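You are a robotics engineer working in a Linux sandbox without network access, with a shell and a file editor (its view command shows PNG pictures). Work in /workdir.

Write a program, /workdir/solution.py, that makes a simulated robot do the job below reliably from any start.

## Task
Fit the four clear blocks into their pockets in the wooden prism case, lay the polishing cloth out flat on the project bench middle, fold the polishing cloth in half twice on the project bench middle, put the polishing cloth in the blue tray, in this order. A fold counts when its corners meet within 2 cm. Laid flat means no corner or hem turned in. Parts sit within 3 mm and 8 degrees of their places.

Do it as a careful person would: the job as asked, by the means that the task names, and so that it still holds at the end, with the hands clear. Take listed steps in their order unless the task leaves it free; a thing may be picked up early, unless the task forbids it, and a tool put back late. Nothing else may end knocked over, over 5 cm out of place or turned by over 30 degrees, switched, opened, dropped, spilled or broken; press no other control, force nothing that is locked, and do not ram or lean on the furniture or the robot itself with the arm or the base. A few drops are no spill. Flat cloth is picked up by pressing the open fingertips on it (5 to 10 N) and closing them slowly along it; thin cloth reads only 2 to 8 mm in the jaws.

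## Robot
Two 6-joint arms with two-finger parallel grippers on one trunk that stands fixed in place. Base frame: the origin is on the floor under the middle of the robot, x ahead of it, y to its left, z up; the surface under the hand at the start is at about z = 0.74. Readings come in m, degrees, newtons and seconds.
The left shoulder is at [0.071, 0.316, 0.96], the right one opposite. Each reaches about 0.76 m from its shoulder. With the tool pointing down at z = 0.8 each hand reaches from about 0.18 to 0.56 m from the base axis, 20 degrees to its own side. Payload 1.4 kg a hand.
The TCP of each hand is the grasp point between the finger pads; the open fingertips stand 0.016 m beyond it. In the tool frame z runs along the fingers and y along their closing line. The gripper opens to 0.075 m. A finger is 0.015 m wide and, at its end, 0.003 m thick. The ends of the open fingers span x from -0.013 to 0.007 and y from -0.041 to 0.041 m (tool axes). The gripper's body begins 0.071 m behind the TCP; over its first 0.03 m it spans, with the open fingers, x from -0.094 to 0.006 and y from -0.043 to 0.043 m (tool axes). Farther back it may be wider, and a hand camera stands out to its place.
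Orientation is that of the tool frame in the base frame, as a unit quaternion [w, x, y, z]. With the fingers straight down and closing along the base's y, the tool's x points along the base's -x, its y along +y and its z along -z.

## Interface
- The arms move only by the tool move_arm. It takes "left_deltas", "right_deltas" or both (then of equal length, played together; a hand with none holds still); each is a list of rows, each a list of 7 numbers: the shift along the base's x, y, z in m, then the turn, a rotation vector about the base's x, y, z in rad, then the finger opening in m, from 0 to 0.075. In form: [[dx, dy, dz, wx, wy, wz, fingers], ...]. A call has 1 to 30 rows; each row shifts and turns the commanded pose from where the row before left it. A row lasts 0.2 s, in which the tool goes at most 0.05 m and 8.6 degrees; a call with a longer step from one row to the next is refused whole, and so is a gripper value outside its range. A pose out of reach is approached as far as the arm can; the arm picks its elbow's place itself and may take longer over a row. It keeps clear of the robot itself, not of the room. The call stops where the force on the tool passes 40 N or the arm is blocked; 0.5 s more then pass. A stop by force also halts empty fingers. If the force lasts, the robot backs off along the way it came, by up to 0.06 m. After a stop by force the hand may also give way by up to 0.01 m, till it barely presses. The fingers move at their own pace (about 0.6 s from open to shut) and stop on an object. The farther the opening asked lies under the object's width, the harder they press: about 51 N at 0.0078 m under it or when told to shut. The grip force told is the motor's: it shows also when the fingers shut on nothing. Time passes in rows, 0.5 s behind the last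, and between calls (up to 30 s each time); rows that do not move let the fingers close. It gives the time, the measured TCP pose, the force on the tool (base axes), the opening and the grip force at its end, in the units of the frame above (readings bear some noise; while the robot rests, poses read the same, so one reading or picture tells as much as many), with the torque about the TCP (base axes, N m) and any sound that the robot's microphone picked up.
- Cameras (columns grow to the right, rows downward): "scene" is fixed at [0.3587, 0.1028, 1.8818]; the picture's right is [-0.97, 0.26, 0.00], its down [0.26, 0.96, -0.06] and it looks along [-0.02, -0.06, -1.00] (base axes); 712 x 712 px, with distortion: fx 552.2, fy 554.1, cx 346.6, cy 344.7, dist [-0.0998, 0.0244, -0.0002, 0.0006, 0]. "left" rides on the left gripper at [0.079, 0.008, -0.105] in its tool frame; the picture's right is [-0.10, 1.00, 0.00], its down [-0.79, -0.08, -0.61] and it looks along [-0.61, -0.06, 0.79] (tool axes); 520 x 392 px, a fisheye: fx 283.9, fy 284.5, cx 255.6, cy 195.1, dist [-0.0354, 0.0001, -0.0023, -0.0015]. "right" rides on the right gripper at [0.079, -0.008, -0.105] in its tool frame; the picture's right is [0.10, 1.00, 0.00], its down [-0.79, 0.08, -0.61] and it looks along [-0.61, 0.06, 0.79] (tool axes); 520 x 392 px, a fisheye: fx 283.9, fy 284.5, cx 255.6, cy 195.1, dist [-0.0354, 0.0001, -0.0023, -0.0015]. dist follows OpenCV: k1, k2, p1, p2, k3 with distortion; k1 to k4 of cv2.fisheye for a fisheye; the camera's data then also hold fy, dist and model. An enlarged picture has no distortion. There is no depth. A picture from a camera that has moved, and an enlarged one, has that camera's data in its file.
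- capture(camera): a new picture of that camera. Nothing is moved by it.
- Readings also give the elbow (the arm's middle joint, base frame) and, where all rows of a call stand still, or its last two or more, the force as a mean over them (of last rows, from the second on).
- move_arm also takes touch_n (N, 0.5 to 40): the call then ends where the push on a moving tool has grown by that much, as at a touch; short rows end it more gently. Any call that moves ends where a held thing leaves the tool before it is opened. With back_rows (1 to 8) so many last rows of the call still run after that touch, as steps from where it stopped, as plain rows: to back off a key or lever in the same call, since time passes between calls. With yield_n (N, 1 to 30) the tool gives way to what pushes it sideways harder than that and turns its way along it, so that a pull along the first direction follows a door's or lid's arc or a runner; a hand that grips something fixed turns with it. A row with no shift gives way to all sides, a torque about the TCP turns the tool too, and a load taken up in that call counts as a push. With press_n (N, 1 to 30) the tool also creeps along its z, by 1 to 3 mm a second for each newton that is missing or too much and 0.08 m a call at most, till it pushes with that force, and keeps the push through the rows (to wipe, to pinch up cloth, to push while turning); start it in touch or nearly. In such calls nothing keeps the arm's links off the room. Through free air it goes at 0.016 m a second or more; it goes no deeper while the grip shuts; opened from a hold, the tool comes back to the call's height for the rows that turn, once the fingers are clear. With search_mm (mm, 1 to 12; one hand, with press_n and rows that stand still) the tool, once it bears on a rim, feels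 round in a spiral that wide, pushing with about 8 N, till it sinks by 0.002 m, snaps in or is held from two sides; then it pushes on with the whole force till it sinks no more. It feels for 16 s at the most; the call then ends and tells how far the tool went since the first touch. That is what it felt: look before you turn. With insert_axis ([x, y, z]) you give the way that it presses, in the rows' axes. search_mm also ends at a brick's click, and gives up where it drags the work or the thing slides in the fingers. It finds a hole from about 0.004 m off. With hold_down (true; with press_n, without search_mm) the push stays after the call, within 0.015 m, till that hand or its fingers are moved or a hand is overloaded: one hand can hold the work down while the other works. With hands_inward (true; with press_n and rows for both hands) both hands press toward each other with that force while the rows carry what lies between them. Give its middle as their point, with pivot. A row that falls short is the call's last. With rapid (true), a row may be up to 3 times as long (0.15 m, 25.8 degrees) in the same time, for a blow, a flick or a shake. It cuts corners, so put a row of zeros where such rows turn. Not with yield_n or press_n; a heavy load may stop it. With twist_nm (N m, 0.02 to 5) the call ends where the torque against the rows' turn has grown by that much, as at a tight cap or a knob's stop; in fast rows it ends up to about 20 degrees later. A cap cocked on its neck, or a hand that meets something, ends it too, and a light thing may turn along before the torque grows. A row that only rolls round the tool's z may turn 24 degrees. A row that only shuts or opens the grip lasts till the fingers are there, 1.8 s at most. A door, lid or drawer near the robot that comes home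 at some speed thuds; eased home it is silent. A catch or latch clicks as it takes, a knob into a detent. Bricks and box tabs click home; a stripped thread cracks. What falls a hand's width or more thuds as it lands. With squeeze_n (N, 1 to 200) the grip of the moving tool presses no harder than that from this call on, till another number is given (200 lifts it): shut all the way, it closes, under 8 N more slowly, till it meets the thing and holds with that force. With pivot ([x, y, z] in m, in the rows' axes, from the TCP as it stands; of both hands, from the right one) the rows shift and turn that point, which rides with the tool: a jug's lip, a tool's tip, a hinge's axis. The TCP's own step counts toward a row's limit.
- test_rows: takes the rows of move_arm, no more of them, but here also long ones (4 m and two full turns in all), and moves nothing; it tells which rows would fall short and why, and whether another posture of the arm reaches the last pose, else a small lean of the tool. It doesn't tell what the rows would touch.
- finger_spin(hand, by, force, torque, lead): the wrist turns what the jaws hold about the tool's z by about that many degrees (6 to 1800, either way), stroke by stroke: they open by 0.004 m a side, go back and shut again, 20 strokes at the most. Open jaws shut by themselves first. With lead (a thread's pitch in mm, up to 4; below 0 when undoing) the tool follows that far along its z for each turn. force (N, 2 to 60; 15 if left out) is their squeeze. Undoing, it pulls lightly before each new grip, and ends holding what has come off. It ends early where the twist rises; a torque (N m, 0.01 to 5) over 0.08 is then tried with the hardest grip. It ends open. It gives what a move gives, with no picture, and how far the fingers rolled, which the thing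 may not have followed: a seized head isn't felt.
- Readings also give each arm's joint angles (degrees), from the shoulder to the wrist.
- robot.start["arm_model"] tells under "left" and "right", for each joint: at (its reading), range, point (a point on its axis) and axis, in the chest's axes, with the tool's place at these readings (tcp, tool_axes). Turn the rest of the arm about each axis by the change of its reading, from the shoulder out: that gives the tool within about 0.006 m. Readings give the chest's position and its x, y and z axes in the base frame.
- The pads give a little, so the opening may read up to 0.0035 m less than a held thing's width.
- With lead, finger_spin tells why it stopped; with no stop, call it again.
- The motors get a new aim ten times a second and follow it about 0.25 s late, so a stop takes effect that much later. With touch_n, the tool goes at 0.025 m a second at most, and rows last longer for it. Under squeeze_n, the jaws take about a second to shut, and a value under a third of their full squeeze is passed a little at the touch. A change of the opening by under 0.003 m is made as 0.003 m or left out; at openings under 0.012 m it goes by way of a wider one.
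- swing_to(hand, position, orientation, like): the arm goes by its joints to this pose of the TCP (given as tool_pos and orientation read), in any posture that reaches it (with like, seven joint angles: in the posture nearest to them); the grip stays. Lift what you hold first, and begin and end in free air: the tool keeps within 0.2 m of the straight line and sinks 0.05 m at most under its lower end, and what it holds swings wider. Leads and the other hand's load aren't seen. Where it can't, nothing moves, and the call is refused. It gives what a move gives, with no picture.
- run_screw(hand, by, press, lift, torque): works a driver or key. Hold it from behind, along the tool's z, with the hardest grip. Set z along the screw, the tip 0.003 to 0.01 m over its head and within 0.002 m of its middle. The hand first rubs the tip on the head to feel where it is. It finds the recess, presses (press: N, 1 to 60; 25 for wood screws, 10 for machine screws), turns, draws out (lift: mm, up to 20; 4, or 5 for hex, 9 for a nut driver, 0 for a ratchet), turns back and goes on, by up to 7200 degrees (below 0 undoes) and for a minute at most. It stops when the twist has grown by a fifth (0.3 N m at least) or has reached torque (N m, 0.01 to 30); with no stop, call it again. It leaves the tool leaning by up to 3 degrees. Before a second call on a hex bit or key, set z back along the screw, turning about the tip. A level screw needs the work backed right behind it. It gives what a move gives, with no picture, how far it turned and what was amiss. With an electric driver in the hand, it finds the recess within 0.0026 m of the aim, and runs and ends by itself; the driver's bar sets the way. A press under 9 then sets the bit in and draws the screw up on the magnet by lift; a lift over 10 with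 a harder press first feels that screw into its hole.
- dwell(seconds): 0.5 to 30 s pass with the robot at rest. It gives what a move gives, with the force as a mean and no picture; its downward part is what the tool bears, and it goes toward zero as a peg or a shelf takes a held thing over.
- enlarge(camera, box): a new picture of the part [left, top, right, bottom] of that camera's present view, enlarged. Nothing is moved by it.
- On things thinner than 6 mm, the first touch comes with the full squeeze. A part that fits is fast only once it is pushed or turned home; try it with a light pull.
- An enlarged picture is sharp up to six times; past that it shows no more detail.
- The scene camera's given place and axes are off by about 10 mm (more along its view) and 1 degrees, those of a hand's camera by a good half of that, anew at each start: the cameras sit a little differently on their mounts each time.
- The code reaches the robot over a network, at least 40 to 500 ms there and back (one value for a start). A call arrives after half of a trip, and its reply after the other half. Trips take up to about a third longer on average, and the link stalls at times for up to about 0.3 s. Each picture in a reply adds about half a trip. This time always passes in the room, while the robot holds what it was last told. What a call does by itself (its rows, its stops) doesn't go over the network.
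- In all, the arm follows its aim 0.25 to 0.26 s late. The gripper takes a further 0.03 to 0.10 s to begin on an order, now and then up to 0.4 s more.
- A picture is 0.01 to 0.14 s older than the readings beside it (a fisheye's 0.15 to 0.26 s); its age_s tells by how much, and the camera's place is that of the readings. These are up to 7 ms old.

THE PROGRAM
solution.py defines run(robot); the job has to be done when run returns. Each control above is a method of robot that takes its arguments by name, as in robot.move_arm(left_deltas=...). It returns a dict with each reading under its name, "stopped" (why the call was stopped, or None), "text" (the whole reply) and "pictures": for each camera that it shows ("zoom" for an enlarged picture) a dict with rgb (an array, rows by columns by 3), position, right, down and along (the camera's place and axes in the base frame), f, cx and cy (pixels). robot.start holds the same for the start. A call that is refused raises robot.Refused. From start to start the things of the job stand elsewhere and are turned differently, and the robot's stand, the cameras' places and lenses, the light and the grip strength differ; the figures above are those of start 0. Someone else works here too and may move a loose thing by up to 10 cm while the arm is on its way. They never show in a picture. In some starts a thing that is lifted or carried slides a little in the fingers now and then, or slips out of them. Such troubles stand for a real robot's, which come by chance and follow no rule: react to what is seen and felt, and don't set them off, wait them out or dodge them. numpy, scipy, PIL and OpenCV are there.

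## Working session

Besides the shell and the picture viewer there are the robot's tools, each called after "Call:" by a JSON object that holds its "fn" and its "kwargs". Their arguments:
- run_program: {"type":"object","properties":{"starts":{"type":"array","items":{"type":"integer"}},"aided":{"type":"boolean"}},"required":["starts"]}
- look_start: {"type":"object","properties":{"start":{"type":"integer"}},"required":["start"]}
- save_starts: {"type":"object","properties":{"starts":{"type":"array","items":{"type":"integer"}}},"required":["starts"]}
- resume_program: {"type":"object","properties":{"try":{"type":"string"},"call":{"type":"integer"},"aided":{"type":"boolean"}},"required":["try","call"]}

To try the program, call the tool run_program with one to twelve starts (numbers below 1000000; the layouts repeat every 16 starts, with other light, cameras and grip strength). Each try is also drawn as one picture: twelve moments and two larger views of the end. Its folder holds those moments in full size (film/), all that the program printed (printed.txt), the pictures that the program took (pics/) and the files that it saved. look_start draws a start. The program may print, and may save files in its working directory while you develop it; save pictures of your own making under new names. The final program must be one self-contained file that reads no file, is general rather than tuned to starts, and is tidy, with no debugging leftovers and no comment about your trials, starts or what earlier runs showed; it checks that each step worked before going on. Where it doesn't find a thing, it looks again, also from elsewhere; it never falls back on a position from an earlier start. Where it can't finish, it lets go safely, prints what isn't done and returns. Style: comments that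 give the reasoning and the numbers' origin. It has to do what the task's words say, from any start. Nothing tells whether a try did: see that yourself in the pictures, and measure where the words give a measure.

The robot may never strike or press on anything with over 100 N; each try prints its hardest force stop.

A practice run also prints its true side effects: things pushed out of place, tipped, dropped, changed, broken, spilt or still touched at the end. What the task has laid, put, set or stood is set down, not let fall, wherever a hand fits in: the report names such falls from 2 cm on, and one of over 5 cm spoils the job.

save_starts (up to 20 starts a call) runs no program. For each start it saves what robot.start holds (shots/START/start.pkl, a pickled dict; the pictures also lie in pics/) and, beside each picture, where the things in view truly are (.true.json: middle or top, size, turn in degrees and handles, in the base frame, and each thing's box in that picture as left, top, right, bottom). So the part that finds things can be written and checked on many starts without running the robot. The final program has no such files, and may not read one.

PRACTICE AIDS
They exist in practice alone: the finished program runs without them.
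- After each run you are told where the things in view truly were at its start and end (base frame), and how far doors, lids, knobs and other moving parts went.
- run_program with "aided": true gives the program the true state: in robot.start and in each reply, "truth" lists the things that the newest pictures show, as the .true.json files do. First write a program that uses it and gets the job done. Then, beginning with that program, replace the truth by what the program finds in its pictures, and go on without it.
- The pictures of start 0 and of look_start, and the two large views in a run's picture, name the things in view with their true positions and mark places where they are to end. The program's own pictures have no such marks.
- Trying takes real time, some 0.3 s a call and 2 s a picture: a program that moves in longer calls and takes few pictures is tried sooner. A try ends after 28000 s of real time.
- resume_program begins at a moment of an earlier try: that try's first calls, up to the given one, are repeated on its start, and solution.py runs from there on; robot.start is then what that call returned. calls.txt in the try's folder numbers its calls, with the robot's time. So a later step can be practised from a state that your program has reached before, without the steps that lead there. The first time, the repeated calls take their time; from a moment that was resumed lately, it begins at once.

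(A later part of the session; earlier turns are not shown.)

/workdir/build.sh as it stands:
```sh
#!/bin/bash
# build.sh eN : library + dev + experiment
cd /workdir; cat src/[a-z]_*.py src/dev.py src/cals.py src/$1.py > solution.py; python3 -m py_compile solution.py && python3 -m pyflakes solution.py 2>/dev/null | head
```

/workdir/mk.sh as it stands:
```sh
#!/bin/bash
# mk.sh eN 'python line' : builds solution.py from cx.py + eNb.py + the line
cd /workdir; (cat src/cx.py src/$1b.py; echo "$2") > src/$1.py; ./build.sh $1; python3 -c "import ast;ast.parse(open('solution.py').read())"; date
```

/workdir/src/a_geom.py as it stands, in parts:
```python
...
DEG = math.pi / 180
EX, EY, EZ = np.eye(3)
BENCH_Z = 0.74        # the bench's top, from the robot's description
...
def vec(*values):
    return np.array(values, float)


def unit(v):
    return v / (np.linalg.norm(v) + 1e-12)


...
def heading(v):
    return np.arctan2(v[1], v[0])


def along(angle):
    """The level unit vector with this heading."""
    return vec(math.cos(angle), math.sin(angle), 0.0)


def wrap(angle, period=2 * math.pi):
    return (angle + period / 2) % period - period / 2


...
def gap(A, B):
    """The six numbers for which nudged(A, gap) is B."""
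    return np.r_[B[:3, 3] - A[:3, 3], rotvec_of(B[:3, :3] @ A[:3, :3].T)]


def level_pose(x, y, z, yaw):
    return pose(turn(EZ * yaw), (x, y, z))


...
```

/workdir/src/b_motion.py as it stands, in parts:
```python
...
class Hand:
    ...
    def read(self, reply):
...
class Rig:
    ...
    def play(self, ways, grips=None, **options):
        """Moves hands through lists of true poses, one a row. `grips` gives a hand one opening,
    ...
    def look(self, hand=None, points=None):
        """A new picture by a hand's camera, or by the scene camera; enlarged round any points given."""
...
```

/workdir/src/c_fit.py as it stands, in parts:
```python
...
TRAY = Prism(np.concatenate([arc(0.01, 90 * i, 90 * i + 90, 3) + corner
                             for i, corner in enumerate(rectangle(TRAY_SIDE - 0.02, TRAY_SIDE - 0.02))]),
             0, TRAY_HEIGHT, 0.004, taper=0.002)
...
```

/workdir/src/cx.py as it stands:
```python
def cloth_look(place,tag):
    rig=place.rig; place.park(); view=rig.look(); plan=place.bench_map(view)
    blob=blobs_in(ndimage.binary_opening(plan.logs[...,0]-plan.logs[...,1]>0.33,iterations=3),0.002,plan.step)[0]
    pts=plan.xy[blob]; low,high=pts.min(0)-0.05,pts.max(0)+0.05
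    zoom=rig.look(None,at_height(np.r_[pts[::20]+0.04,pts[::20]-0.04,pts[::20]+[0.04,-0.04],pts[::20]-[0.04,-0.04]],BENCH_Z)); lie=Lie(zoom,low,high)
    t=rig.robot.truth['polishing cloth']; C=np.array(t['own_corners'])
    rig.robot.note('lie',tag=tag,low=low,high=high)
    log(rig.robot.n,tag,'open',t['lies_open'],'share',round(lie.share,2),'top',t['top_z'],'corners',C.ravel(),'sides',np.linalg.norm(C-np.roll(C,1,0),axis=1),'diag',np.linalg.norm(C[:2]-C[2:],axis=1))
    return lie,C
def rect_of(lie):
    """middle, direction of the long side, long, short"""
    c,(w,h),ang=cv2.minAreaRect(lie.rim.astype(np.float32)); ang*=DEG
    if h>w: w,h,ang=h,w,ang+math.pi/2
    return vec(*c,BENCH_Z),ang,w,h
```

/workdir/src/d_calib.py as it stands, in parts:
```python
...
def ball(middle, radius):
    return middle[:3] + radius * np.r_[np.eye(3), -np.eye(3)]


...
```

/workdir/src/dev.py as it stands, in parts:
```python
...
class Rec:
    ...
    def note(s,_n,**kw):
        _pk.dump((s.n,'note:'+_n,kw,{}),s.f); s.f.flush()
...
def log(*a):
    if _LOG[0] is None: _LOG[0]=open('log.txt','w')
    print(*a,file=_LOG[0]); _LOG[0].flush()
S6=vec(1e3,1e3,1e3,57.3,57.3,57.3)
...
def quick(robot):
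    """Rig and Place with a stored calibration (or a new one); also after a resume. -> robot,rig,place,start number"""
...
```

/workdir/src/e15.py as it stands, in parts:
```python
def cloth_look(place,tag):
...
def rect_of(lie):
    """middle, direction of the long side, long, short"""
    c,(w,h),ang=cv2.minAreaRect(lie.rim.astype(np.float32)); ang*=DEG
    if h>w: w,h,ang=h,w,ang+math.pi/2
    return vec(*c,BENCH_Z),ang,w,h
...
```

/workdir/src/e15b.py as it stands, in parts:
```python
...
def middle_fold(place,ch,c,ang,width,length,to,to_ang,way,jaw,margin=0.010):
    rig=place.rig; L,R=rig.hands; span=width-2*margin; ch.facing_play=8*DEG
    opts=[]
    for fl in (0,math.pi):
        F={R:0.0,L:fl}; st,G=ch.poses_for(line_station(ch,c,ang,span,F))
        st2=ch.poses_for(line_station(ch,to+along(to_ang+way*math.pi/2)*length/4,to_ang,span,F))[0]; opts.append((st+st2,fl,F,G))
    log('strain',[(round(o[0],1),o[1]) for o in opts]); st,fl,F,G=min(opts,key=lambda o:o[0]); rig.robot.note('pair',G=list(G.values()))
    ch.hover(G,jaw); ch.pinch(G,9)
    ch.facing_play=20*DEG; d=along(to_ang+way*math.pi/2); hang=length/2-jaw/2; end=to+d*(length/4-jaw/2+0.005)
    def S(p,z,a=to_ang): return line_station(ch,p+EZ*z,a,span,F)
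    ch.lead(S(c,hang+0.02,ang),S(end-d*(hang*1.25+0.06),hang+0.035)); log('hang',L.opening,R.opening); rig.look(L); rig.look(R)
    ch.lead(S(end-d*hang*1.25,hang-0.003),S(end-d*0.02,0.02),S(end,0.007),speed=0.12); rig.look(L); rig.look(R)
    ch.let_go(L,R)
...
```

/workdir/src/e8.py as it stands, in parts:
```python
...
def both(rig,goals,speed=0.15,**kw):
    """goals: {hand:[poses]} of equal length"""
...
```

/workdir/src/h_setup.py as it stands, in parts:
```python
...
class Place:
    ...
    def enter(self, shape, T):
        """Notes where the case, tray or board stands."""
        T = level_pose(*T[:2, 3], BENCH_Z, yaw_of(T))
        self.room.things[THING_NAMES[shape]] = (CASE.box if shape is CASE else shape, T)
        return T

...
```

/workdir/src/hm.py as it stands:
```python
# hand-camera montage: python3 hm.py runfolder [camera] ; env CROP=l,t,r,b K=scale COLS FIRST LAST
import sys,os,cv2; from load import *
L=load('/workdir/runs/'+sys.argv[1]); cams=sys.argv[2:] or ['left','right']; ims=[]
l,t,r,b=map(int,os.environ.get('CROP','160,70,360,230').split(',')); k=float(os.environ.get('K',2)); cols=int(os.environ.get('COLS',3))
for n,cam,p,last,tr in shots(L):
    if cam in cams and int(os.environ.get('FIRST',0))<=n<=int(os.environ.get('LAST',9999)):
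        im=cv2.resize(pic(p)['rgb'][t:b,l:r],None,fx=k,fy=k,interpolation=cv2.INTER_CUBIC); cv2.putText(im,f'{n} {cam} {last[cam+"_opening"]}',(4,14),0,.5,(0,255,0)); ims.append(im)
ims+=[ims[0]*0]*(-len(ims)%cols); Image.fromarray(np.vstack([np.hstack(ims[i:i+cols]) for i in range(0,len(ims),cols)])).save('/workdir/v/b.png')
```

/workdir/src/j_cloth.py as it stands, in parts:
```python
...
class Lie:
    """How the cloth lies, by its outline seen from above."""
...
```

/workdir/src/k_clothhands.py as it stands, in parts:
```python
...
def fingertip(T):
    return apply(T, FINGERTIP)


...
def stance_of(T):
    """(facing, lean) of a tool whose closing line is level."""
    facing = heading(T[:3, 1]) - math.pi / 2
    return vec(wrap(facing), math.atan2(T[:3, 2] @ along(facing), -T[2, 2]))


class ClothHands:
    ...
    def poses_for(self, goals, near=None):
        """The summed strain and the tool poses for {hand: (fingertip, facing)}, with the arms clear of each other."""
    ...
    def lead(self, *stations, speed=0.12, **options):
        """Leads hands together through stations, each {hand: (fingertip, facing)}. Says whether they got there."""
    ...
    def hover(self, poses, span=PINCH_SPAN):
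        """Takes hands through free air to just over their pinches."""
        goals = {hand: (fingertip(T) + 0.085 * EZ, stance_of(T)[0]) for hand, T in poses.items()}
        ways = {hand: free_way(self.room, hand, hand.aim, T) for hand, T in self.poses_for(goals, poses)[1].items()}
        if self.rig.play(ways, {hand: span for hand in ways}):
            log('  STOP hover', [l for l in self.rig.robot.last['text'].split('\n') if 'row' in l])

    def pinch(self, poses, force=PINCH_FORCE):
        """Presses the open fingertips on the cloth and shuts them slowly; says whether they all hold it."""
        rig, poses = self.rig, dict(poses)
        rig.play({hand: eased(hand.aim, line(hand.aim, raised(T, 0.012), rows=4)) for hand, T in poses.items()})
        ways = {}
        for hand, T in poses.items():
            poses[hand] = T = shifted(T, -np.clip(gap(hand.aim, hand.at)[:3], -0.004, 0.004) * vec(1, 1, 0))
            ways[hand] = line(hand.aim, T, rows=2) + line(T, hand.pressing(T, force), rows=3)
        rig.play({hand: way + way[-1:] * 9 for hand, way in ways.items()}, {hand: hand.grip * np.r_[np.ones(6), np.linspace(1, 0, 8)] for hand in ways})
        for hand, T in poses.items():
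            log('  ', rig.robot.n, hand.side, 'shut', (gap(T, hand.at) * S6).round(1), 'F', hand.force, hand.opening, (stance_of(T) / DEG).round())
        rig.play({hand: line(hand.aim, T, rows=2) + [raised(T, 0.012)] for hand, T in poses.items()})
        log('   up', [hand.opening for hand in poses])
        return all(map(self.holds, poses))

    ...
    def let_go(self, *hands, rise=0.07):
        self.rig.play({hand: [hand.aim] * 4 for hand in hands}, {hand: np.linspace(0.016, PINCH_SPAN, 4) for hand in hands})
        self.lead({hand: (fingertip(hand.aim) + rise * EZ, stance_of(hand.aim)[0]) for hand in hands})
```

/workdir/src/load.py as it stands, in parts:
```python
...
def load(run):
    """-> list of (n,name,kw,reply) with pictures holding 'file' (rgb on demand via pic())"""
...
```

Call:
{"fn": "resume_program", "kwargs": {"try": "runs/012_start0", "call": 79, "aided": true}}

```text
start 0: the program ran to its end; ended at 360 s after 41 calls; force stops 0; side effects: none; picture: runs/020_start0/film.png
truly, at the start (base frame, m): wooden prism case middle [0.608, 0.378, 0.75], turned 172.0 degrees; triangular prism middle [0.346, 0.395, 0.765], turned -70.0 degrees; half-round block middle [0.266, 0.523, 0.754], turned -86.0 degrees; oblong block middle [0.436, 0.367, 0.765], turned -126.0 degrees; round block middle [0.458, 0.475, 0.759], turned -96.0 degrees; polishing cloth middle [0.446, 0.063, 0.764], its own corners [[0.435, 0.18, 0.741], [0.477, 0.101, 0.741], [0.435, -0.082, 0.741], [0.411, 0.116, 0.776]], 17% lying open; cloth tray top [0.451, -0.242, 0.744], turned -96.0 degrees; prism board middle [0.369, 0.438, 0.746], turned -90.0 degrees; blue tray middle [0.451, -0.242, 0.752], turned -96.0 degrees
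truly, at the end (base frame, m): wooden prism case middle [0.608, 0.378, 0.75], turned 172.0 degrees; triangular prism middle [0.346, 0.395, 0.765], turned -70.0 degrees; half-round block middle [0.266, 0.523, 0.754], turned -86.0 degrees; oblong block middle [0.436, 0.367, 0.765], turned -126.0 degrees; round block middle [0.458, 0.475, 0.759], turned -96.0 degrees; polishing cloth middle [0.397, 0.071, 0.744], its own corners [[0.484, -0.008, 0.746], [0.496, 0.004, 0.746], [0.491, 0.005, 0.744], [0.469, -0.015, 0.741]], 26% lying open; project bench middle top [0.49, 0.108, 0.74], turned -90.0 degrees; cloth tray top [0.451, -0.242, 0.744], turned -96.0 degrees; prism board middle [0.369, 0.438, 0.746], turned -90.0 degrees
```

```bash
cd /workdir; cat runs/020_start0/log.txt; cat > both.sh <<'E'
#!/bin/bash
# both.sh run start : lies on top, hand views below -> v/b.png
cd /workdir/src; COLS=${HC:-4} K=${K:-1} CROP=${CROP:-90,0,430,250} python3 hm.py $1_start$2; SIZE=${SIZE:-450} python3 cm.py $1 $2; python3 -c "
from PIL import Image; import numpy as np
a,b=[np.array(Image.open('../v/'+f)) for f in ('a.png','b.png')]; w=max(a.shape[1],b.shape[1])
Image.fromarray(np.vstack([np.pad(x,((0,0),(0,w-x.shape[1]),(0,0))) for x in (a,b)])).save('../v/b.png')"
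E
chmod +x both.sh; ./both.sh 020 0
```

```text
4 flat open 0.94 share 0.99 top 0.756 corners [ 0.643  0.253  0.741  0.307  0.273  0.746  0.291 -0.068  0.754  0.627 -0.08   0.741] sides [0.3334 0.3366 0.3415 0.3365] diag [0.4766 0.4765]
strain [(np.float64(0.7), 0), (np.float64(16.3), 3.141592653589793)]
   7 right shut [-1.4  1.1  2.1 -0.1 -0.1  0.2] F [ 0.15  0.78 11.7 ] 0.0062 [87. 10.]
   7 left shut [-3.9 -0.5 -1.4  0.3  0.9  0.1] F [ 0.11  0.49 11.6 ] 0.005 [87. 10.]
   up [0.0018, 0.0018]
hang 0.0017 0.0018
21 fold1 open 0.5 share 0.52 top 0.756 corners [ 0.647  0.081  0.741  0.642  0.085  0.741  0.324 -0.062  0.741  0.329 -0.072  0.743] sides [0.3529 0.0064 0.3503 0.0114] diag [0.3532 0.3502]
rect [0.4611 0.0816 0.74  ] 115.27345657348633 0.35645249485969543 0.17930546402931213
strain [(np.float64(5.8), 0), (np.float64(1.2), 3.141592653589793)]
   25 right shut [-0.7  0.6  2.  -0.5 -0.2 -0.1] F [-0.65 -0.79 12.02] 0.0034 [115.  28.]
   25 left shut [-2.6  1.4 -2.3  0.6  0.5  0.5] F [-0.86  1.   12.46] 0.0024 [-65.  35.]
   up [0.0034, 0.0023]
hang 0.0023 0.0033
37 fold2 open 0.26 share 0.27 top 0.769 corners [ 0.484 -0.008  0.746  0.496  0.004  0.746  0.491  0.005  0.744  0.469 -0.015  0.741] sides [0.0173 0.017  0.0055 0.0299] diag [0.0149 0.0334]
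end 37 368.42837381362915
```

View /workdir/v/b.png

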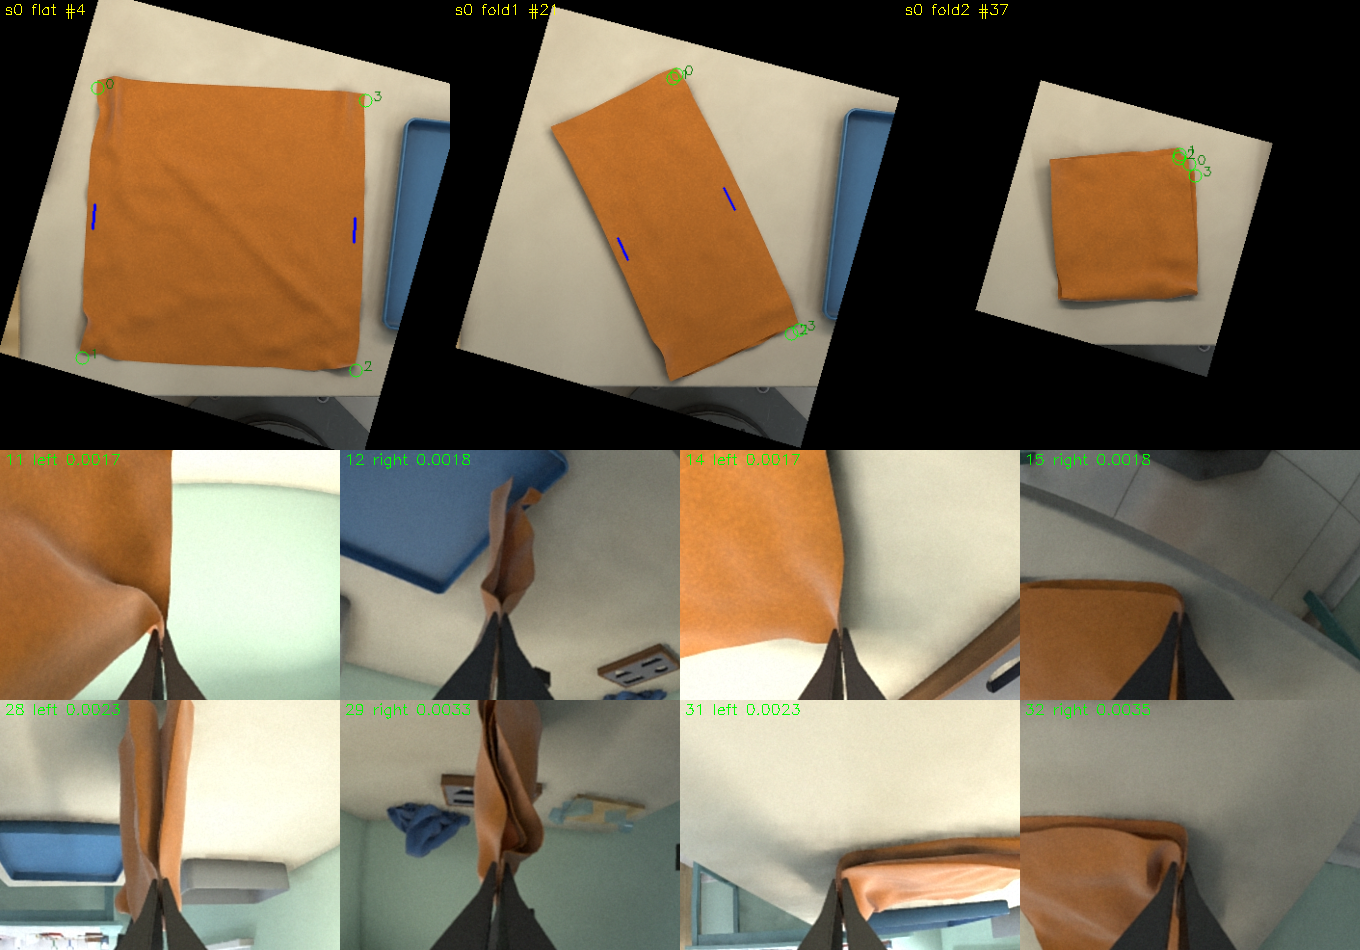

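```bash
cd /workdir
sed -n 100,106p runs/020_start0/calls.txt | tr '\n' ';'; cd src; cat > e16b.py <<'E'
def flip(place,ch,lie,jaw,depth,lean0,endfacing,height=0.10):
    rig=place.rig; L,R=rig.hands; c,ang,w,h=rect_of(lie); ang=wrap(ang,math.pi); u=along(ang); v=along(ang+math.pi/2)
    P={}; G={}
    for hand in (L,R):
        d=(-u+v*hand.sign)[:2]; tip=lie.rim[np.argmax(lie.rim@d)]; far=lie.rim[np.argmax(lie.rim@(u+v*hand.sign)[:2])]
        P[hand]=(vec(*tip,BENCH_Z)+unit(u-v*hand.sign)*depth, vec(*far,BENCH_Z)+unit(-u-v*hand.sign)*depth)
    ch.facing_play=6*DEG; F={hand:ang-hand.sign*45*DEG for hand in (L,R)}
    st,G=ch.poses_for({hand:(P[hand][0],F[hand]) for hand in (L,R)}); log('strain',st,[P[hand] for hand in (L,R)]); rig.robot.note('pair',G=list(G.values()))
    ch.hover(G,jaw); ch.pinch(G,8); rig.look(L); rig.look(R); ch.facing_play=15*DEG
    def S(a,z): 
        k=(1-math.cos(a*DEG))/2
        return {hand:(P[hand][0]*(1-k)+P[hand][1]*k+EZ*(z+height*math.sin(a*DEG)),F[hand]+hand.sign*k*(45-endfacing)*DEG) for hand in (L,R)}
    ch.lead(*[S(a,0.012) for a in (30,60,90,120,150,170,180)]); rig.look(L); rig.look(R); log('end',L.opening,R.opening,[(gap(hand.aim,hand.at)*S6).round(1) for hand in (L,R)],[stance_of(hand.at)/DEG for hand in (L,R)])
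    ch.let_go(L,R)
def run(robot):
    robot,rig,place,s=quick(robot); L,R=rig.hands; room=place.room; ch=ClothHands(place)
    try:
        lie,C=cloth_look(place,'fold1'); flip(place,ch,lie,*ARGS)
        lie,C=cloth_look(place,'fold2')
    except Exception:
        import traceback; log(traceback.format_exc())
    log('end',robot.n,_tm.time()-robot.t0)
E
../mk.sh e16 'ARGS=(0.055,0.022,0,30)'
```

```text
100 304.9 s move_arm;101 308.9 s move_arm;102 312.6 s move_arm;103 312.7 s capture;104 313.1 s enlarge;105 318.9 s move_arm;106 322.8 s move_arm;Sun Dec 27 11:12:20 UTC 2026
```

Call:
{"fn": "resume_program", "kwargs": {"try": "runs/020_start0", "call": 104, "aided": true}}

```text
start 0: the program ran to its end; ended at 358 s after 23 calls; force stops 0; side effects: none; picture: runs/021_start0/film.png
truly, at the start (base frame, m): wooden prism case middle [0.608, 0.378, 0.75], turned 172.0 degrees; triangular prism middle [0.346, 0.395, 0.765], turned -70.0 degrees; half-round block middle [0.266, 0.523, 0.754], turned -86.0 degrees; oblong block middle [0.436, 0.367, 0.765], turned -126.0 degrees; round block middle [0.458, 0.475, 0.759], turned -96.0 degrees; polishing cloth middle [0.446, 0.063, 0.764], its own corners [[0.435, 0.18, 0.741], [0.477, 0.101, 0.741], [0.435, -0.082, 0.741], [0.411, 0.116, 0.776]], 17% lying open; cloth tray top [0.451, -0.242, 0.744], turned -96.0 degrees; prism board middle [0.369, 0.438, 0.746], turned -90.0 degrees; blue tray middle [0.451, -0.242, 0.752], turned -96.0 degrees
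truly, at the end (base frame, m): wooden prism case middle [0.608, 0.378, 0.75], turned 172.0 degrees; triangular prism middle [0.346, 0.395, 0.765], turned -70.0 degrees; half-round block middle [0.266, 0.523, 0.754], turned -86.0 degrees; oblong block middle [0.436, 0.367, 0.765], turned -126.0 degrees; round block middle [0.458, 0.475, 0.759], turned -96.0 degrees; polishing cloth middle [0.551, 0.141, 0.746], its own corners [[0.639, 0.074, 0.741], [0.635, 0.078, 0.741], [0.464, 0.138, 0.741], [0.505, 0.18, 0.75]], 21% lying open; project bench middle top [0.49, 0.108, 0.74], turned -90.0 degrees; cloth tray top [0.451, -0.242, 0.744], turned -96.0 degrees; prism board middle [0.369, 0.438, 0.746], turned -90.0 degrees
```

```bash
cd /workdir; ./mk.sh e15 'FIRST,WAY,JAW=0,1,0.052'
```

```text
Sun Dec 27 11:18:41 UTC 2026
```

Call:
{"fn": "resume_program", "kwargs": {"try": "runs/020_start0", "call": 104, "aided": true}}

```text
start 0: the program ran to its end; ended at 359 s after 24 calls; force stops 0; side effects: none; picture: runs/022_start0/film.png
truly, at the start (base frame, m): wooden prism case middle [0.608, 0.378, 0.75], turned 172.0 degrees; triangular prism middle [0.346, 0.395, 0.765], turned -70.0 degrees; half-round block middle [0.266, 0.523, 0.754], turned -86.0 degrees; oblong block middle [0.436, 0.367, 0.765], turned -126.0 degrees; round block middle [0.458, 0.475, 0.759], turned -96.0 degrees; polishing cloth middle [0.446, 0.063, 0.764], its own corners [[0.435, 0.18, 0.741], [0.477, 0.101, 0.741], [0.435, -0.082, 0.741], [0.411, 0.116, 0.776]], 17% lying open; cloth tray top [0.451, -0.242, 0.744], turned -96.0 degrees; prism board middle [0.369, 0.438, 0.746], turned -90.0 degrees; blue tray middle [0.451, -0.242, 0.752], turned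 -96.0 degrees
truly, at the end (base frame, m): wooden prism case middle [0.608, 0.378, 0.75], turned 172.0 degrees; triangular prism middle [0.346, 0.395, 0.765], turned -70.0 degrees; half-round block middle [0.266, 0.523, 0.754], turned -86.0 degrees; oblong block middle [0.436, 0.367, 0.765], turned -126.0 degrees; round block middle [0.458, 0.475, 0.759], turned -96.0 degrees; polishing cloth middle [0.397, 0.065, 0.744], its own corners [[0.491, -0.012, 0.747], [0.49, -0.006, 0.746], [0.486, -0.008, 0.746], [0.465, -0.025, 0.741]], 26% lying open; project bench middle top [0.49, 0.108, 0.74], turned -90.0 degrees; cloth tray top [0.451, -0.242, 0.744], turned -96.0 degrees; prism board middle [0.369, 0.438, 0.746], turned -90.0 degrees
```

```bash
cd /workdir; cat runs/021_start0/log.txt runs/022_start0/log.txt; ./both.sh 022 0; cp v/b.png v/c.png; ./both.sh 021 0; python3 -c "
from PIL import Image; import numpy as np
Image.fromarray(np.vstack([np.array(Image.open('v/'+f)) for f in ('b.png','c.png')])).save('v/b.png')"
```

```text
4 fold1 open 0.5 share 0.52 top 0.756 corners [ 0.647  0.081  0.741  0.642  0.085  0.741  0.324 -0.062  0.741  0.329 -0.072  0.743] sides [0.3529 0.0064 0.3503 0.0114] diag [0.3532 0.3502]
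strain 3.5302696907297895 [(array([0.2877, 0.0806, 0.74  ]), array([0.5746, 0.2163, 0.74  ])), (array([ 0.3464, -0.0483,  0.74  ]), array([0.6343, 0.0904, 0.74  ]))]
   7 left shut [-2.4 -2.  -0.6 -0.7  0.5  0.3] F [-0.2  -0.6   8.63] 0.022 [-18.  -3.]
   7 right shut [-0.8 -2.2  2.2 -0.3 -0.3 -0.4] F [-2.58 -4.37 17.15] 0.0217 [70. 41.]
   up [0.0023, 0.0]
end 0.0023 0.0 [array([-1.1,  0.7, -3. ,  0.5,  0.2, -0.4]), array([-4.9,  2.6, -0.5, -0.5,  0.4,  0.3])] [array([-4.1025, 18.7986]), array([44.6184, 49.3671])]
19 fold2 open 0.21 share 0.21 top 0.78 corners [0.639 0.074 0.741 0.635 0.078 0.741 0.464 0.138 0.741 0.505 0.18  0.75 ] sides [0.1711 0.0057 0.1812 0.0594] diag [0.1863 0.1655]
end 19 163.6128306388855
4 fold1 open 0.5 share 0.52 top 0.756 corners [ 0.647  0.081  0.741  0.642  0.085  0.741  0.324 -0.062  0.741  0.329 -0.072  0.743] sides [0.3529 0.0064 0.3503 0.0114] diag [0.3532 0.3502]
rect [0.4611 0.0816 0.74  ] 115.27345657348633 0.35645249485969543 0.17930546402931213
strain [(np.float64(5.8), 0), (np.float64(1.2), 3.141592653589793)]
   8 right shut [ 1.4  0.7  3.1  0.4 -0.2 -0.3] F [-0.16 -0.36 12.17] 0.008 [115.  28.]
   8 left shut [ 0.5  0.6 -0.8  0.3 -0.1  0.5] F [-0.53  0.64 11.48] 0.0064 [-65.  35.]
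   up [0.0028, 0.002]
hang 0.002 0.0027
20 fold2 open 0.26 share 0.27 top 0.757 corners [ 0.491 -0.012  0.747  0.49  -0.006  0.746  0.486 -0.008  0.746  0.465 -0.025  0.741] sides [0.0297 0.0062 0.0045 0.0275] diag [0.0065 0.0318]
end 20 177.77576637268066
```

View /workdir/v/b.png

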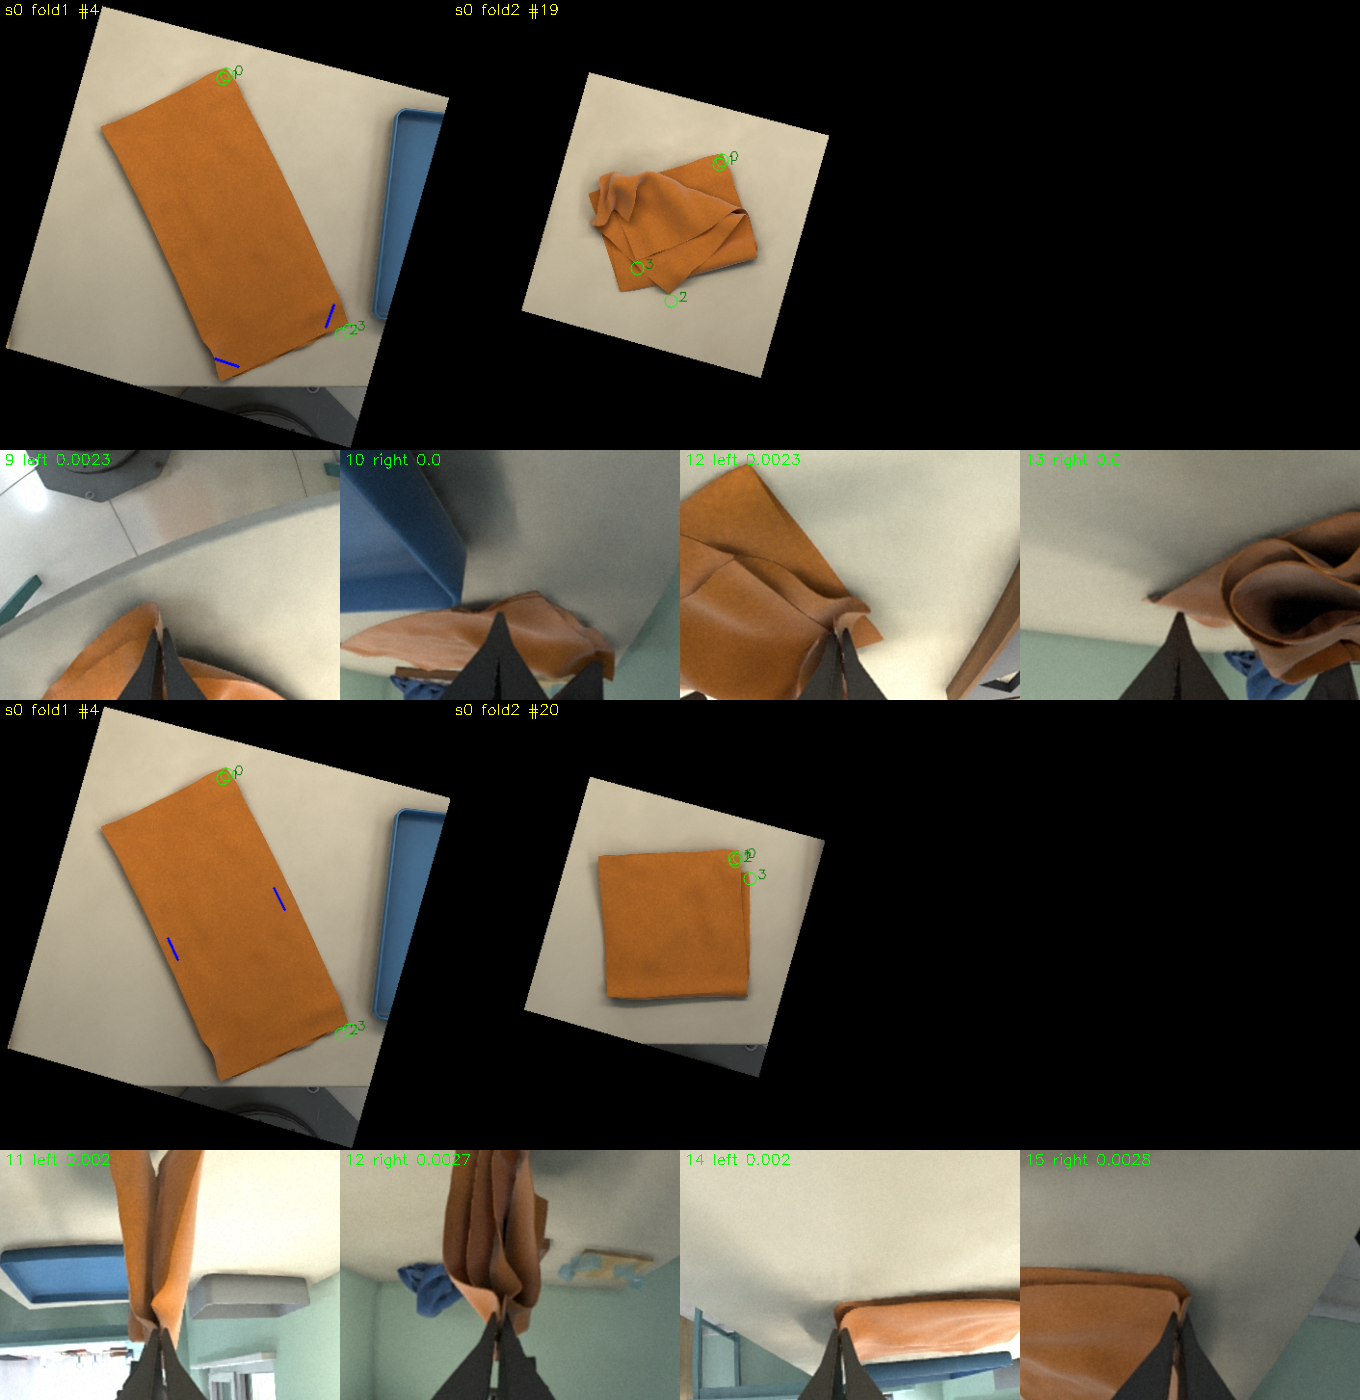

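```bash
cd /workdir
cd src; python3 - <<'E'
s=open('e15b.py').read()
a=s.index("    ch.lead(S(c,hang+0.02,ang)"); b=s.index("    ch.let_go(L,R)")
s=s[:a]+"""    span+=STRETCH
    ch.lead(S(c,hang+0.02,ang),S(end-d*PATH[0][0],hang+PATH[0][1])); log('hang',L.opening,R.opening); rig.look(L); rig.look(R)
    def tr(): log('   ',fingertip(R.at),np.array(rig.robot.truth['polishing cloth']['own_corners']).ravel())
    tr()
    for x,z in PATH[1:]: ch.lead(S(end-d*x,hang+z),speed=0.12); rig.look(R); tr()
    ch.lead(S(end-d*0.02,0.02),S(end,0.007),speed=0.12); rig.look(R); tr()
"""+s[b:]
open('e17b.py','w').write(s)
E
../mk.sh e17 'FIRST,WAY,JAW,STRETCH,PATH=0,1,0.052,0.006,[(0.30,0.02),(0.24,-0.02),(0.17,-0.035),(0.09,-0.08)]'
```

```text
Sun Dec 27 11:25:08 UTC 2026
```

Call:
{"fn": "resume_program", "kwargs": {"try": "runs/020_start0", "call": 104, "aided": true}}

```text
start 0: the program ran to its end; ended at 374 s after 29 calls; force stops 0; side effects: none; picture: runs/023_start0/film.png
truly, at the start (base frame, m): wooden prism case middle [0.608, 0.378, 0.75], turned 172.0 degrees; triangular prism middle [0.346, 0.395, 0.765], turned -70.0 degrees; half-round block middle [0.266, 0.523, 0.754], turned -86.0 degrees; oblong block middle [0.436, 0.367, 0.765], turned -126.0 degrees; round block middle [0.458, 0.475, 0.759], turned -96.0 degrees; polishing cloth middle [0.446, 0.063, 0.764], its own corners [[0.435, 0.18, 0.741], [0.477, 0.101, 0.741], [0.435, -0.082, 0.741], [0.411, 0.116, 0.776]], 17% lying open; cloth tray top [0.451, -0.242, 0.744], turned -96.0 degrees; prism board middle [0.369, 0.438, 0.746], turned -90.0 degrees; blue tray middle [0.451, -0.242, 0.752], turned -96.0 degrees
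truly, at the end (base frame, m): wooden prism case middle [0.608, 0.378, 0.75], turned 172.0 degrees; triangular prism middle [0.346, 0.395, 0.765], turned -70.0 degrees; half-round block middle [0.266, 0.523, 0.754], turned -86.0 degrees; oblong block middle [0.436, 0.367, 0.765], turned -126.0 degrees; round block middle [0.458, 0.475, 0.759], turned -96.0 degrees; polishing cloth middle [0.396, 0.069, 0.744], its own corners [[0.489, -0.004, 0.748], [0.491, 0.005, 0.747], [0.489, -0.001, 0.747], [0.47, -0.019, 0.741]], 25% lying open; project bench middle top [0.49, 0.108, 0.74], turned -90.0 degrees; cloth tray top [0.451, -0.242, 0.744], turned -96.0 degrees; prism board middle [0.369, 0.438, 0.746], turned -90.0 degrees
```

```bash
cd /workdir; cat runs/023_start0/log.txt; CROP=60,0,460,250 HC=3 ./both.sh 023 0
```

```text
4 fold1 open 0.5 share 0.52 top 0.756 corners [ 0.647  0.081  0.741  0.642  0.085  0.741  0.324 -0.062  0.741  0.329 -0.072  0.743] sides [0.3529 0.0064 0.3503 0.0114] diag [0.3532 0.3502]
rect [0.4611 0.0816 0.74  ] 115.27345657348633 0.35645249485969543 0.17930546402931213
strain [(np.float64(5.8), 0), (np.float64(1.2), 3.141592653589793)]
   8 right shut [-1.9 -0.   1.3 -0.5  0.3 -0.2] F [ 0.11 -0.08 12.02] 0.0028 [115.  28.]
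   8 left shut [-1.7  2.4 -2.3  0.9  0.5  0.6] F [-0.45  0.97 12.29] 0.0021 [-65.  35.]
   up [0.0028, 0.0021]
hang 0.0021 0.0028
    [0.6276 0.0026 0.9019] [ 0.653 -0.012  0.757  0.651  0.008  0.751  0.65   0.001  0.752  0.627 -0.021  0.768]
    [ 0.5749 -0.0018  0.8678] [ 0.639 -0.019  0.741  0.641  0.     0.741  0.629 -0.007  0.751  0.572 -0.016  0.741]
    [ 0.5038 -0.0047  0.8498] [ 0.588 -0.015  0.75   0.59   0.     0.747  0.575 -0.003  0.753  0.555 -0.028  0.741]
    [ 0.4257 -0.0001  0.8067] [ 0.549 -0.006  0.752  0.552  0.007  0.748  0.538  0.003  0.753  0.518 -0.021  0.741]
    [ 0.3387 -0.0012  0.7509] [ 0.489 -0.003  0.749  0.491  0.006  0.747  0.489 -0.001  0.747  0.47  -0.019  0.741]
25 fold2 open 0.25 share 0.26 top 0.761 corners [ 0.489 -0.004  0.748  0.491  0.005  0.747  0.489 -0.001  0.747  0.47  -0.019  0.741] sides [0.0252 0.0093 0.0063 0.0269] diag [0.0032 0.0324]
end 25 255.99852633476257
```

View /workdir/v/b.png

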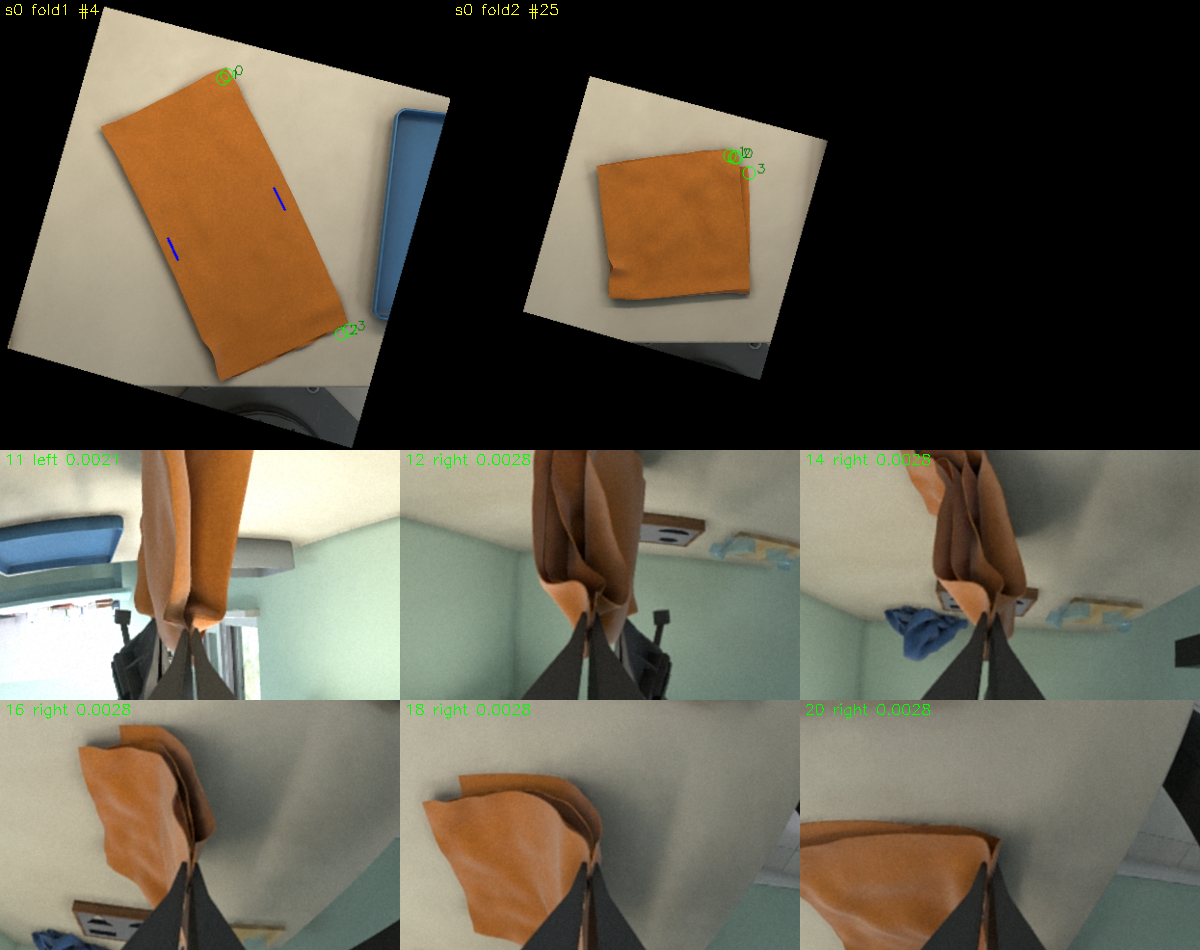

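```bash
cd /workdir
cd src; python3 - <<'E'
from load import *
for n,name,kw,r in load('/workdir/runs/021_start0'):
    if name=='move_arm' and n in (5,6,7,8): print(n,r['stopped'],[l for l in r['text'].split('\n') if 'row' in l],r['left_joint angles'],r['right_joint angles'],r['right_force'],r['left_force'])
E
python3 - <<'E'
import json,glob
for s in range(16):
    f=glob.glob(f'/workdir/shots/{s}/**/*scene*.true.json',recursive=True) or glob.glob(f'/workdir/shots/{s}/*.true.json')
    T=json.load(open(f[0])); T=T if isinstance(T,list) else T.get('things',T)
    d={t['name']:t for t in T}
    def g(n): 
        t=d.get(n); return None if t is None else [round(v,3) for v in (t.get('centre') or t.get('top'))[:2]]+[round((t['yaw']+45)%90-45)]
    print(s,'tray',g('blue tray'),'case',g('wooden prism case'),'board',g('prism board'),'zone',g('project bench middle'),'cloth',g('polishing cloth') if 'yaw' in d.get('polishing cloth',{}) else [round(v,2) for v in d['polishing cloth']['centre'][:2]] if 'polishing cloth' in d else None)
E
```

```text
5 None [] [44.3, 12.5, 0.0, 123.1, 32.8, 97.6, 27.3] [32.3, 11.3, 0.0, 139.4, -10.9, 62.2, -32.2] [-0.2, 0.0, 0.7] [0.3, 0.8, 0.7]
6 None [] [39.8, 37.2, 0.0, 106.5, 42.5, 88.9, 23.4] [35.2, 26.7, 0.0, 136.2, -16.8, 67.9, -33.0] [-1.8, -0.9, 0.7] [-0.8, 1.6, 0.7]
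7 stopped in row 11 (right hand): the held thing left the tool; the commanded pose is now the measured one ['stopped in row 11 (right hand): the held thing left the tool; the commanded pose is now the measured one'] [39.6, 39.1, 0.0, 106.7, 40.2, 87.9, 23.7] [35.1, 28.5, 0.0, 136.4, -19.1, 68.4, -32.8] [0.8, 0.0, 0.3] [0.0, 0.4, 0.8]
8 None [] [39.4, 37.1, 0.0, 106.1, 42.2, 89.3, 23.0] [35.0, 26.4, 0.0, 135.9, -16.1, 68.1, -32.9] [-0.1, -0.6, -1.1] [0.1, -0.2, -0.4]
0 tray [0.451, -0.242, -6] case [0.608, 0.378, -8] board [0.369, 0.438, 0] zone None cloth [0.45, 0.06]
1 tray [0.323, -0.115, -11] case [0.455, 0.56, 2] board [0.271, 0.538, -3] zone [0.39, 0.208, 0] cloth [0.35, 0.16]
2 tray [0.411, -0.144, -1] case [0.528, 0.671, -16] board [0.303, 0.538, 7] zone [0.44, 0.258, 0] cloth [0.4, 0.21]
3 tray [0.33, -0.138, 4] case [0.478, 0.462, -12] board [0.268, 0.542, -2] zone [0.39, 0.208, 0] cloth [0.35, 0.16]
4 tray [0.437, -0.179, -14] case [0.574, 0.419, -19] board [0.353, 0.484, -2] zone None cloth [0.45, 0.11]
5 tray [0.425, -0.159, -6] case [0.569, 0.393, 10] board [0.37, 0.44, 0] zone [0.49, 0.108, 0] cloth [0.45, 0.06]
6 tray [0.317, -0.072, -6] case [0.467, 0.598, -33] board [0.25, 0.575, -4] zone None cloth [0.35, 0.21]
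7 tray [0.425, -0.175, 7] case [0.571, 0.495, -22] board [0.369, 0.438, 0] zone [0.49, 0.108, 0] cloth [0.45, 0.07]
8 tray [0.331, -0.141, -11] case [0.476, 0.53, -4] board [0.269, 0.588, 0] zone [0.39, 0.258, 0] cloth [0.35, 0.21]
9 tray [0.309, -0.127, -1] case [0.45, 0.683, 3] board [0.269, 0.588, 0] zone [0.39, 0.258, 0] cloth [0.35, 0.21]
10 tray [0.417, -0.199, -3] case [0.568, 0.445, -10] board [0.369, 0.438, 0] zone [0.49, 0.108, 0] cloth [0.45, 0.07]
11 tray [0.407, -0.223, -3] case [0.553, 0.467, -13] board [0.364, 0.43, -1] zone [0.49, 0.108, 0] cloth [0.45, 0.06]
12 tray [0.371, -0.008, 1] case [0.515, 0.494, -23] board [0.319, 0.588, 0] zone [0.44, 0.258, 0] cloth [0.4, 0.21]
13 tray [0.382, -0.097, -10] case [0.499, 0.6, -3] board [0.319, 0.538, 0] zone [0.44, 0.208, 0] cloth [0.4, 0.17]
14 tray [0.317, -0.178, 0] case [0.447, 0.531, 3] board [0.266, 0.517, -5] zone [0.39, 0.208, 0] cloth [0.35, 0.16]
15 tray [0.329, -0.192, -4] case [0.468, 0.458, 22] board [0.252, 0.534, 0] zone [0.39, 0.208, 0] cloth [0.35, 0.16]
```

```bash
cd /workdir/src; python3 - <<'E'
s=open('k_clothhands.py').read()
old="""        rig.play({hand: way + way[-1:] * 9 for hand, way in ways.items()}, {hand: hand.grip * np.r_[np.ones(6), np.linspace(1, 0, 8)] for hand in ways})
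"""
new="""        stopped = rig.play({hand: way + way[-1:] * 9 for hand, way in ways.items()}, {hand: hand.grip * np.r_[np.ones(6), np.linspace(1, 0, 8)] for hand in ways})
        if stopped:
            log('  STOP pinch', stopped)
            rig.play({hand: way[-1:] * 4 for hand, way in ways.items()}, {hand: np.linspace(hand.opening, 0, 4) for hand in ways})
"""
assert old in s; open('k_clothhands.py','w').write(s.replace(old,new))
E
cat > e18b.py <<'E'
def zfold(place,ch,lie,jaw,depth,to,to_ang):
    rig=place.rig; L,R=rig.hands; c,ang,w,h=rect_of(lie); ang=wrap(ang,math.pi); u=along(ang); v=along(ang+math.pi/2); P={}
    for hand in (L,R):
        d=(-u+v*hand.sign)[:2]; tip=lie.rim[np.argmax(lie.rim@d)]; P[hand]=vec(*tip,BENCH_Z)+unit(u-v*hand.sign)*depth
    ch.facing_play=6*DEG
    st,G=ch.poses_for({hand:(P[hand],ang-hand.sign*45*DEG) for hand in (L,R)}); log('strain',st,[P[hand] for hand in (L,R)]); rig.robot.note('pair',G=list(G.values()))
    ch.hover(G,jaw); ok=ch.pinch(G,8); rig.look(L); rig.look(R); ch.facing_play=15*DEG
    if not ok: return
    span=np.linalg.norm(P[L]-P[R]); mid=(P[L]+P[R])/2
    def S(p,z,a=to_ang): return {hand:(p+along(a+math.pi/2)*hand.sign*span/2+EZ*z,a-hand.sign*45*DEG) for hand in (L,R)}
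    def tr(): rig.look(R); log('   ',fingertip(R.at),R.opening,L.opening,np.array(rig.robot.truth['polishing cloth']['own_corners']).ravel())
    d=along(to_ang); ch.lead(S(mid+u*0.05,0.12,ang),S(to+d*0.06,0.28),S(to-d*0.04,0.355),speed=0.15); tr()
    ch.lead(S(to+d*0.01,0.32),S(to+d*0.25,0.125),speed=0.12); tr()
    low,high=to[:2]-0.13,to[:2]+0.13; zoom=rig.look(None,ball(to,0.16)); lie=Lie(zoom,low,high); rig.robot.note('lie',tag='half',low=low,high=high)
    v=along(to_ang+math.pi/2); Q={}
    for hand in (L,R):
        tip=lie.rim[np.argmax(lie.rim@(-d+v*hand.sign)[:2])]; Q[hand]=vec(*tip,BENCH_Z)+unit(d-v*hand.sign)*depth; log('tip',tip)
    end=(Q[L]+Q[R])/2; a=heading(Q[L]-Q[R])-math.pi/2; d=along(a); log('end',end,a/DEG,np.linalg.norm(Q[L]-Q[R]),span)
    ch.lead(S(end+d*0.15,0.125,a),S(end+d*0.07,0.08,a),S(end+d*0.02,0.03,a),S(end,0.012,a),speed=0.1); tr(); rig.look(L)
    log([(gap(hand.aim,hand.at)*S6).round(1) for hand in (L,R)],[stance_of(hand.at)/DEG for hand in (L,R)])
    ch.let_go(L,R)
def run(robot):
    robot,rig,place,s=quick(robot); L,R=rig.hands; room=place.room; ch=ClothHands(place)
    try:
        place.enter(TRAY,level_pose(0.4591,-0.2401,0,-6.6*DEG))
        lie,C=cloth_look(place,'fold1'); zfold(place,ch,lie,*ARGS)
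        lie,C=cloth_look(place,'fold2')
    except Exception:
        import traceback; log(traceback.format_exc())
    log('end',robot.n,_tm.time()-robot.t0)
E
../mk.sh e18 'ARGS=(0.06,0.025,vec(0.32,0.07,BENCH_Z),0.0)'
```

```text
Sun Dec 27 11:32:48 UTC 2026
```

Call:
{"fn": "resume_program", "kwargs": {"try": "runs/020_start0", "call": 104, "aided": true}}

```text
start 0: the program ran to its end; ended at 377 s after 28 calls; force stops 0; side effects: none; picture: runs/024_start0/film.png
truly, at the start (base frame, m): wooden prism case middle [0.608, 0.378, 0.75], turned 172.0 degrees; triangular prism middle [0.346, 0.395, 0.765], turned -70.0 degrees; half-round block middle [0.266, 0.523, 0.754], turned -86.0 degrees; oblong block middle [0.436, 0.367, 0.765], turned -126.0 degrees; round block middle [0.458, 0.475, 0.759], turned -96.0 degrees; polishing cloth middle [0.446, 0.063, 0.764], its own corners [[0.435, 0.18, 0.741], [0.477, 0.101, 0.741], [0.435, -0.082, 0.741], [0.411, 0.116, 0.776]], 17% lying open; cloth tray top [0.451, -0.242, 0.744], turned -96.0 degrees; prism board middle [0.369, 0.438, 0.746], turned -90.0 degrees; blue tray middle [0.451, -0.242, 0.752], turned -96.0 degrees
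truly, at the end (base frame, m): wooden prism case middle [0.608, 0.378, 0.75], turned 172.0 degrees; triangular prism middle [0.346, 0.395, 0.765], turned -70.0 degrees; half-round block middle [0.266, 0.523, 0.754], turned -86.0 degrees; oblong block middle [0.436, 0.367, 0.765], turned -126.0 degrees; round block middle [0.458, 0.475, 0.759], turned -96.0 degrees; polishing cloth middle [0.491, 0.125, 0.751], its own corners [[0.409, 0.072, 0.741], [0.374, 0.107, 0.741], [0.55, 0.163, 0.754], [0.376, 0.074, 0.741]], 24% lying open; project bench middle top [0.49, 0.108, 0.74], turned -90.0 degrees; cloth tray top [0.451, -0.242, 0.744], turned -96.0 degrees; prism board middle [0.369, 0.438, 0.746], turned -90.0 degrees
```

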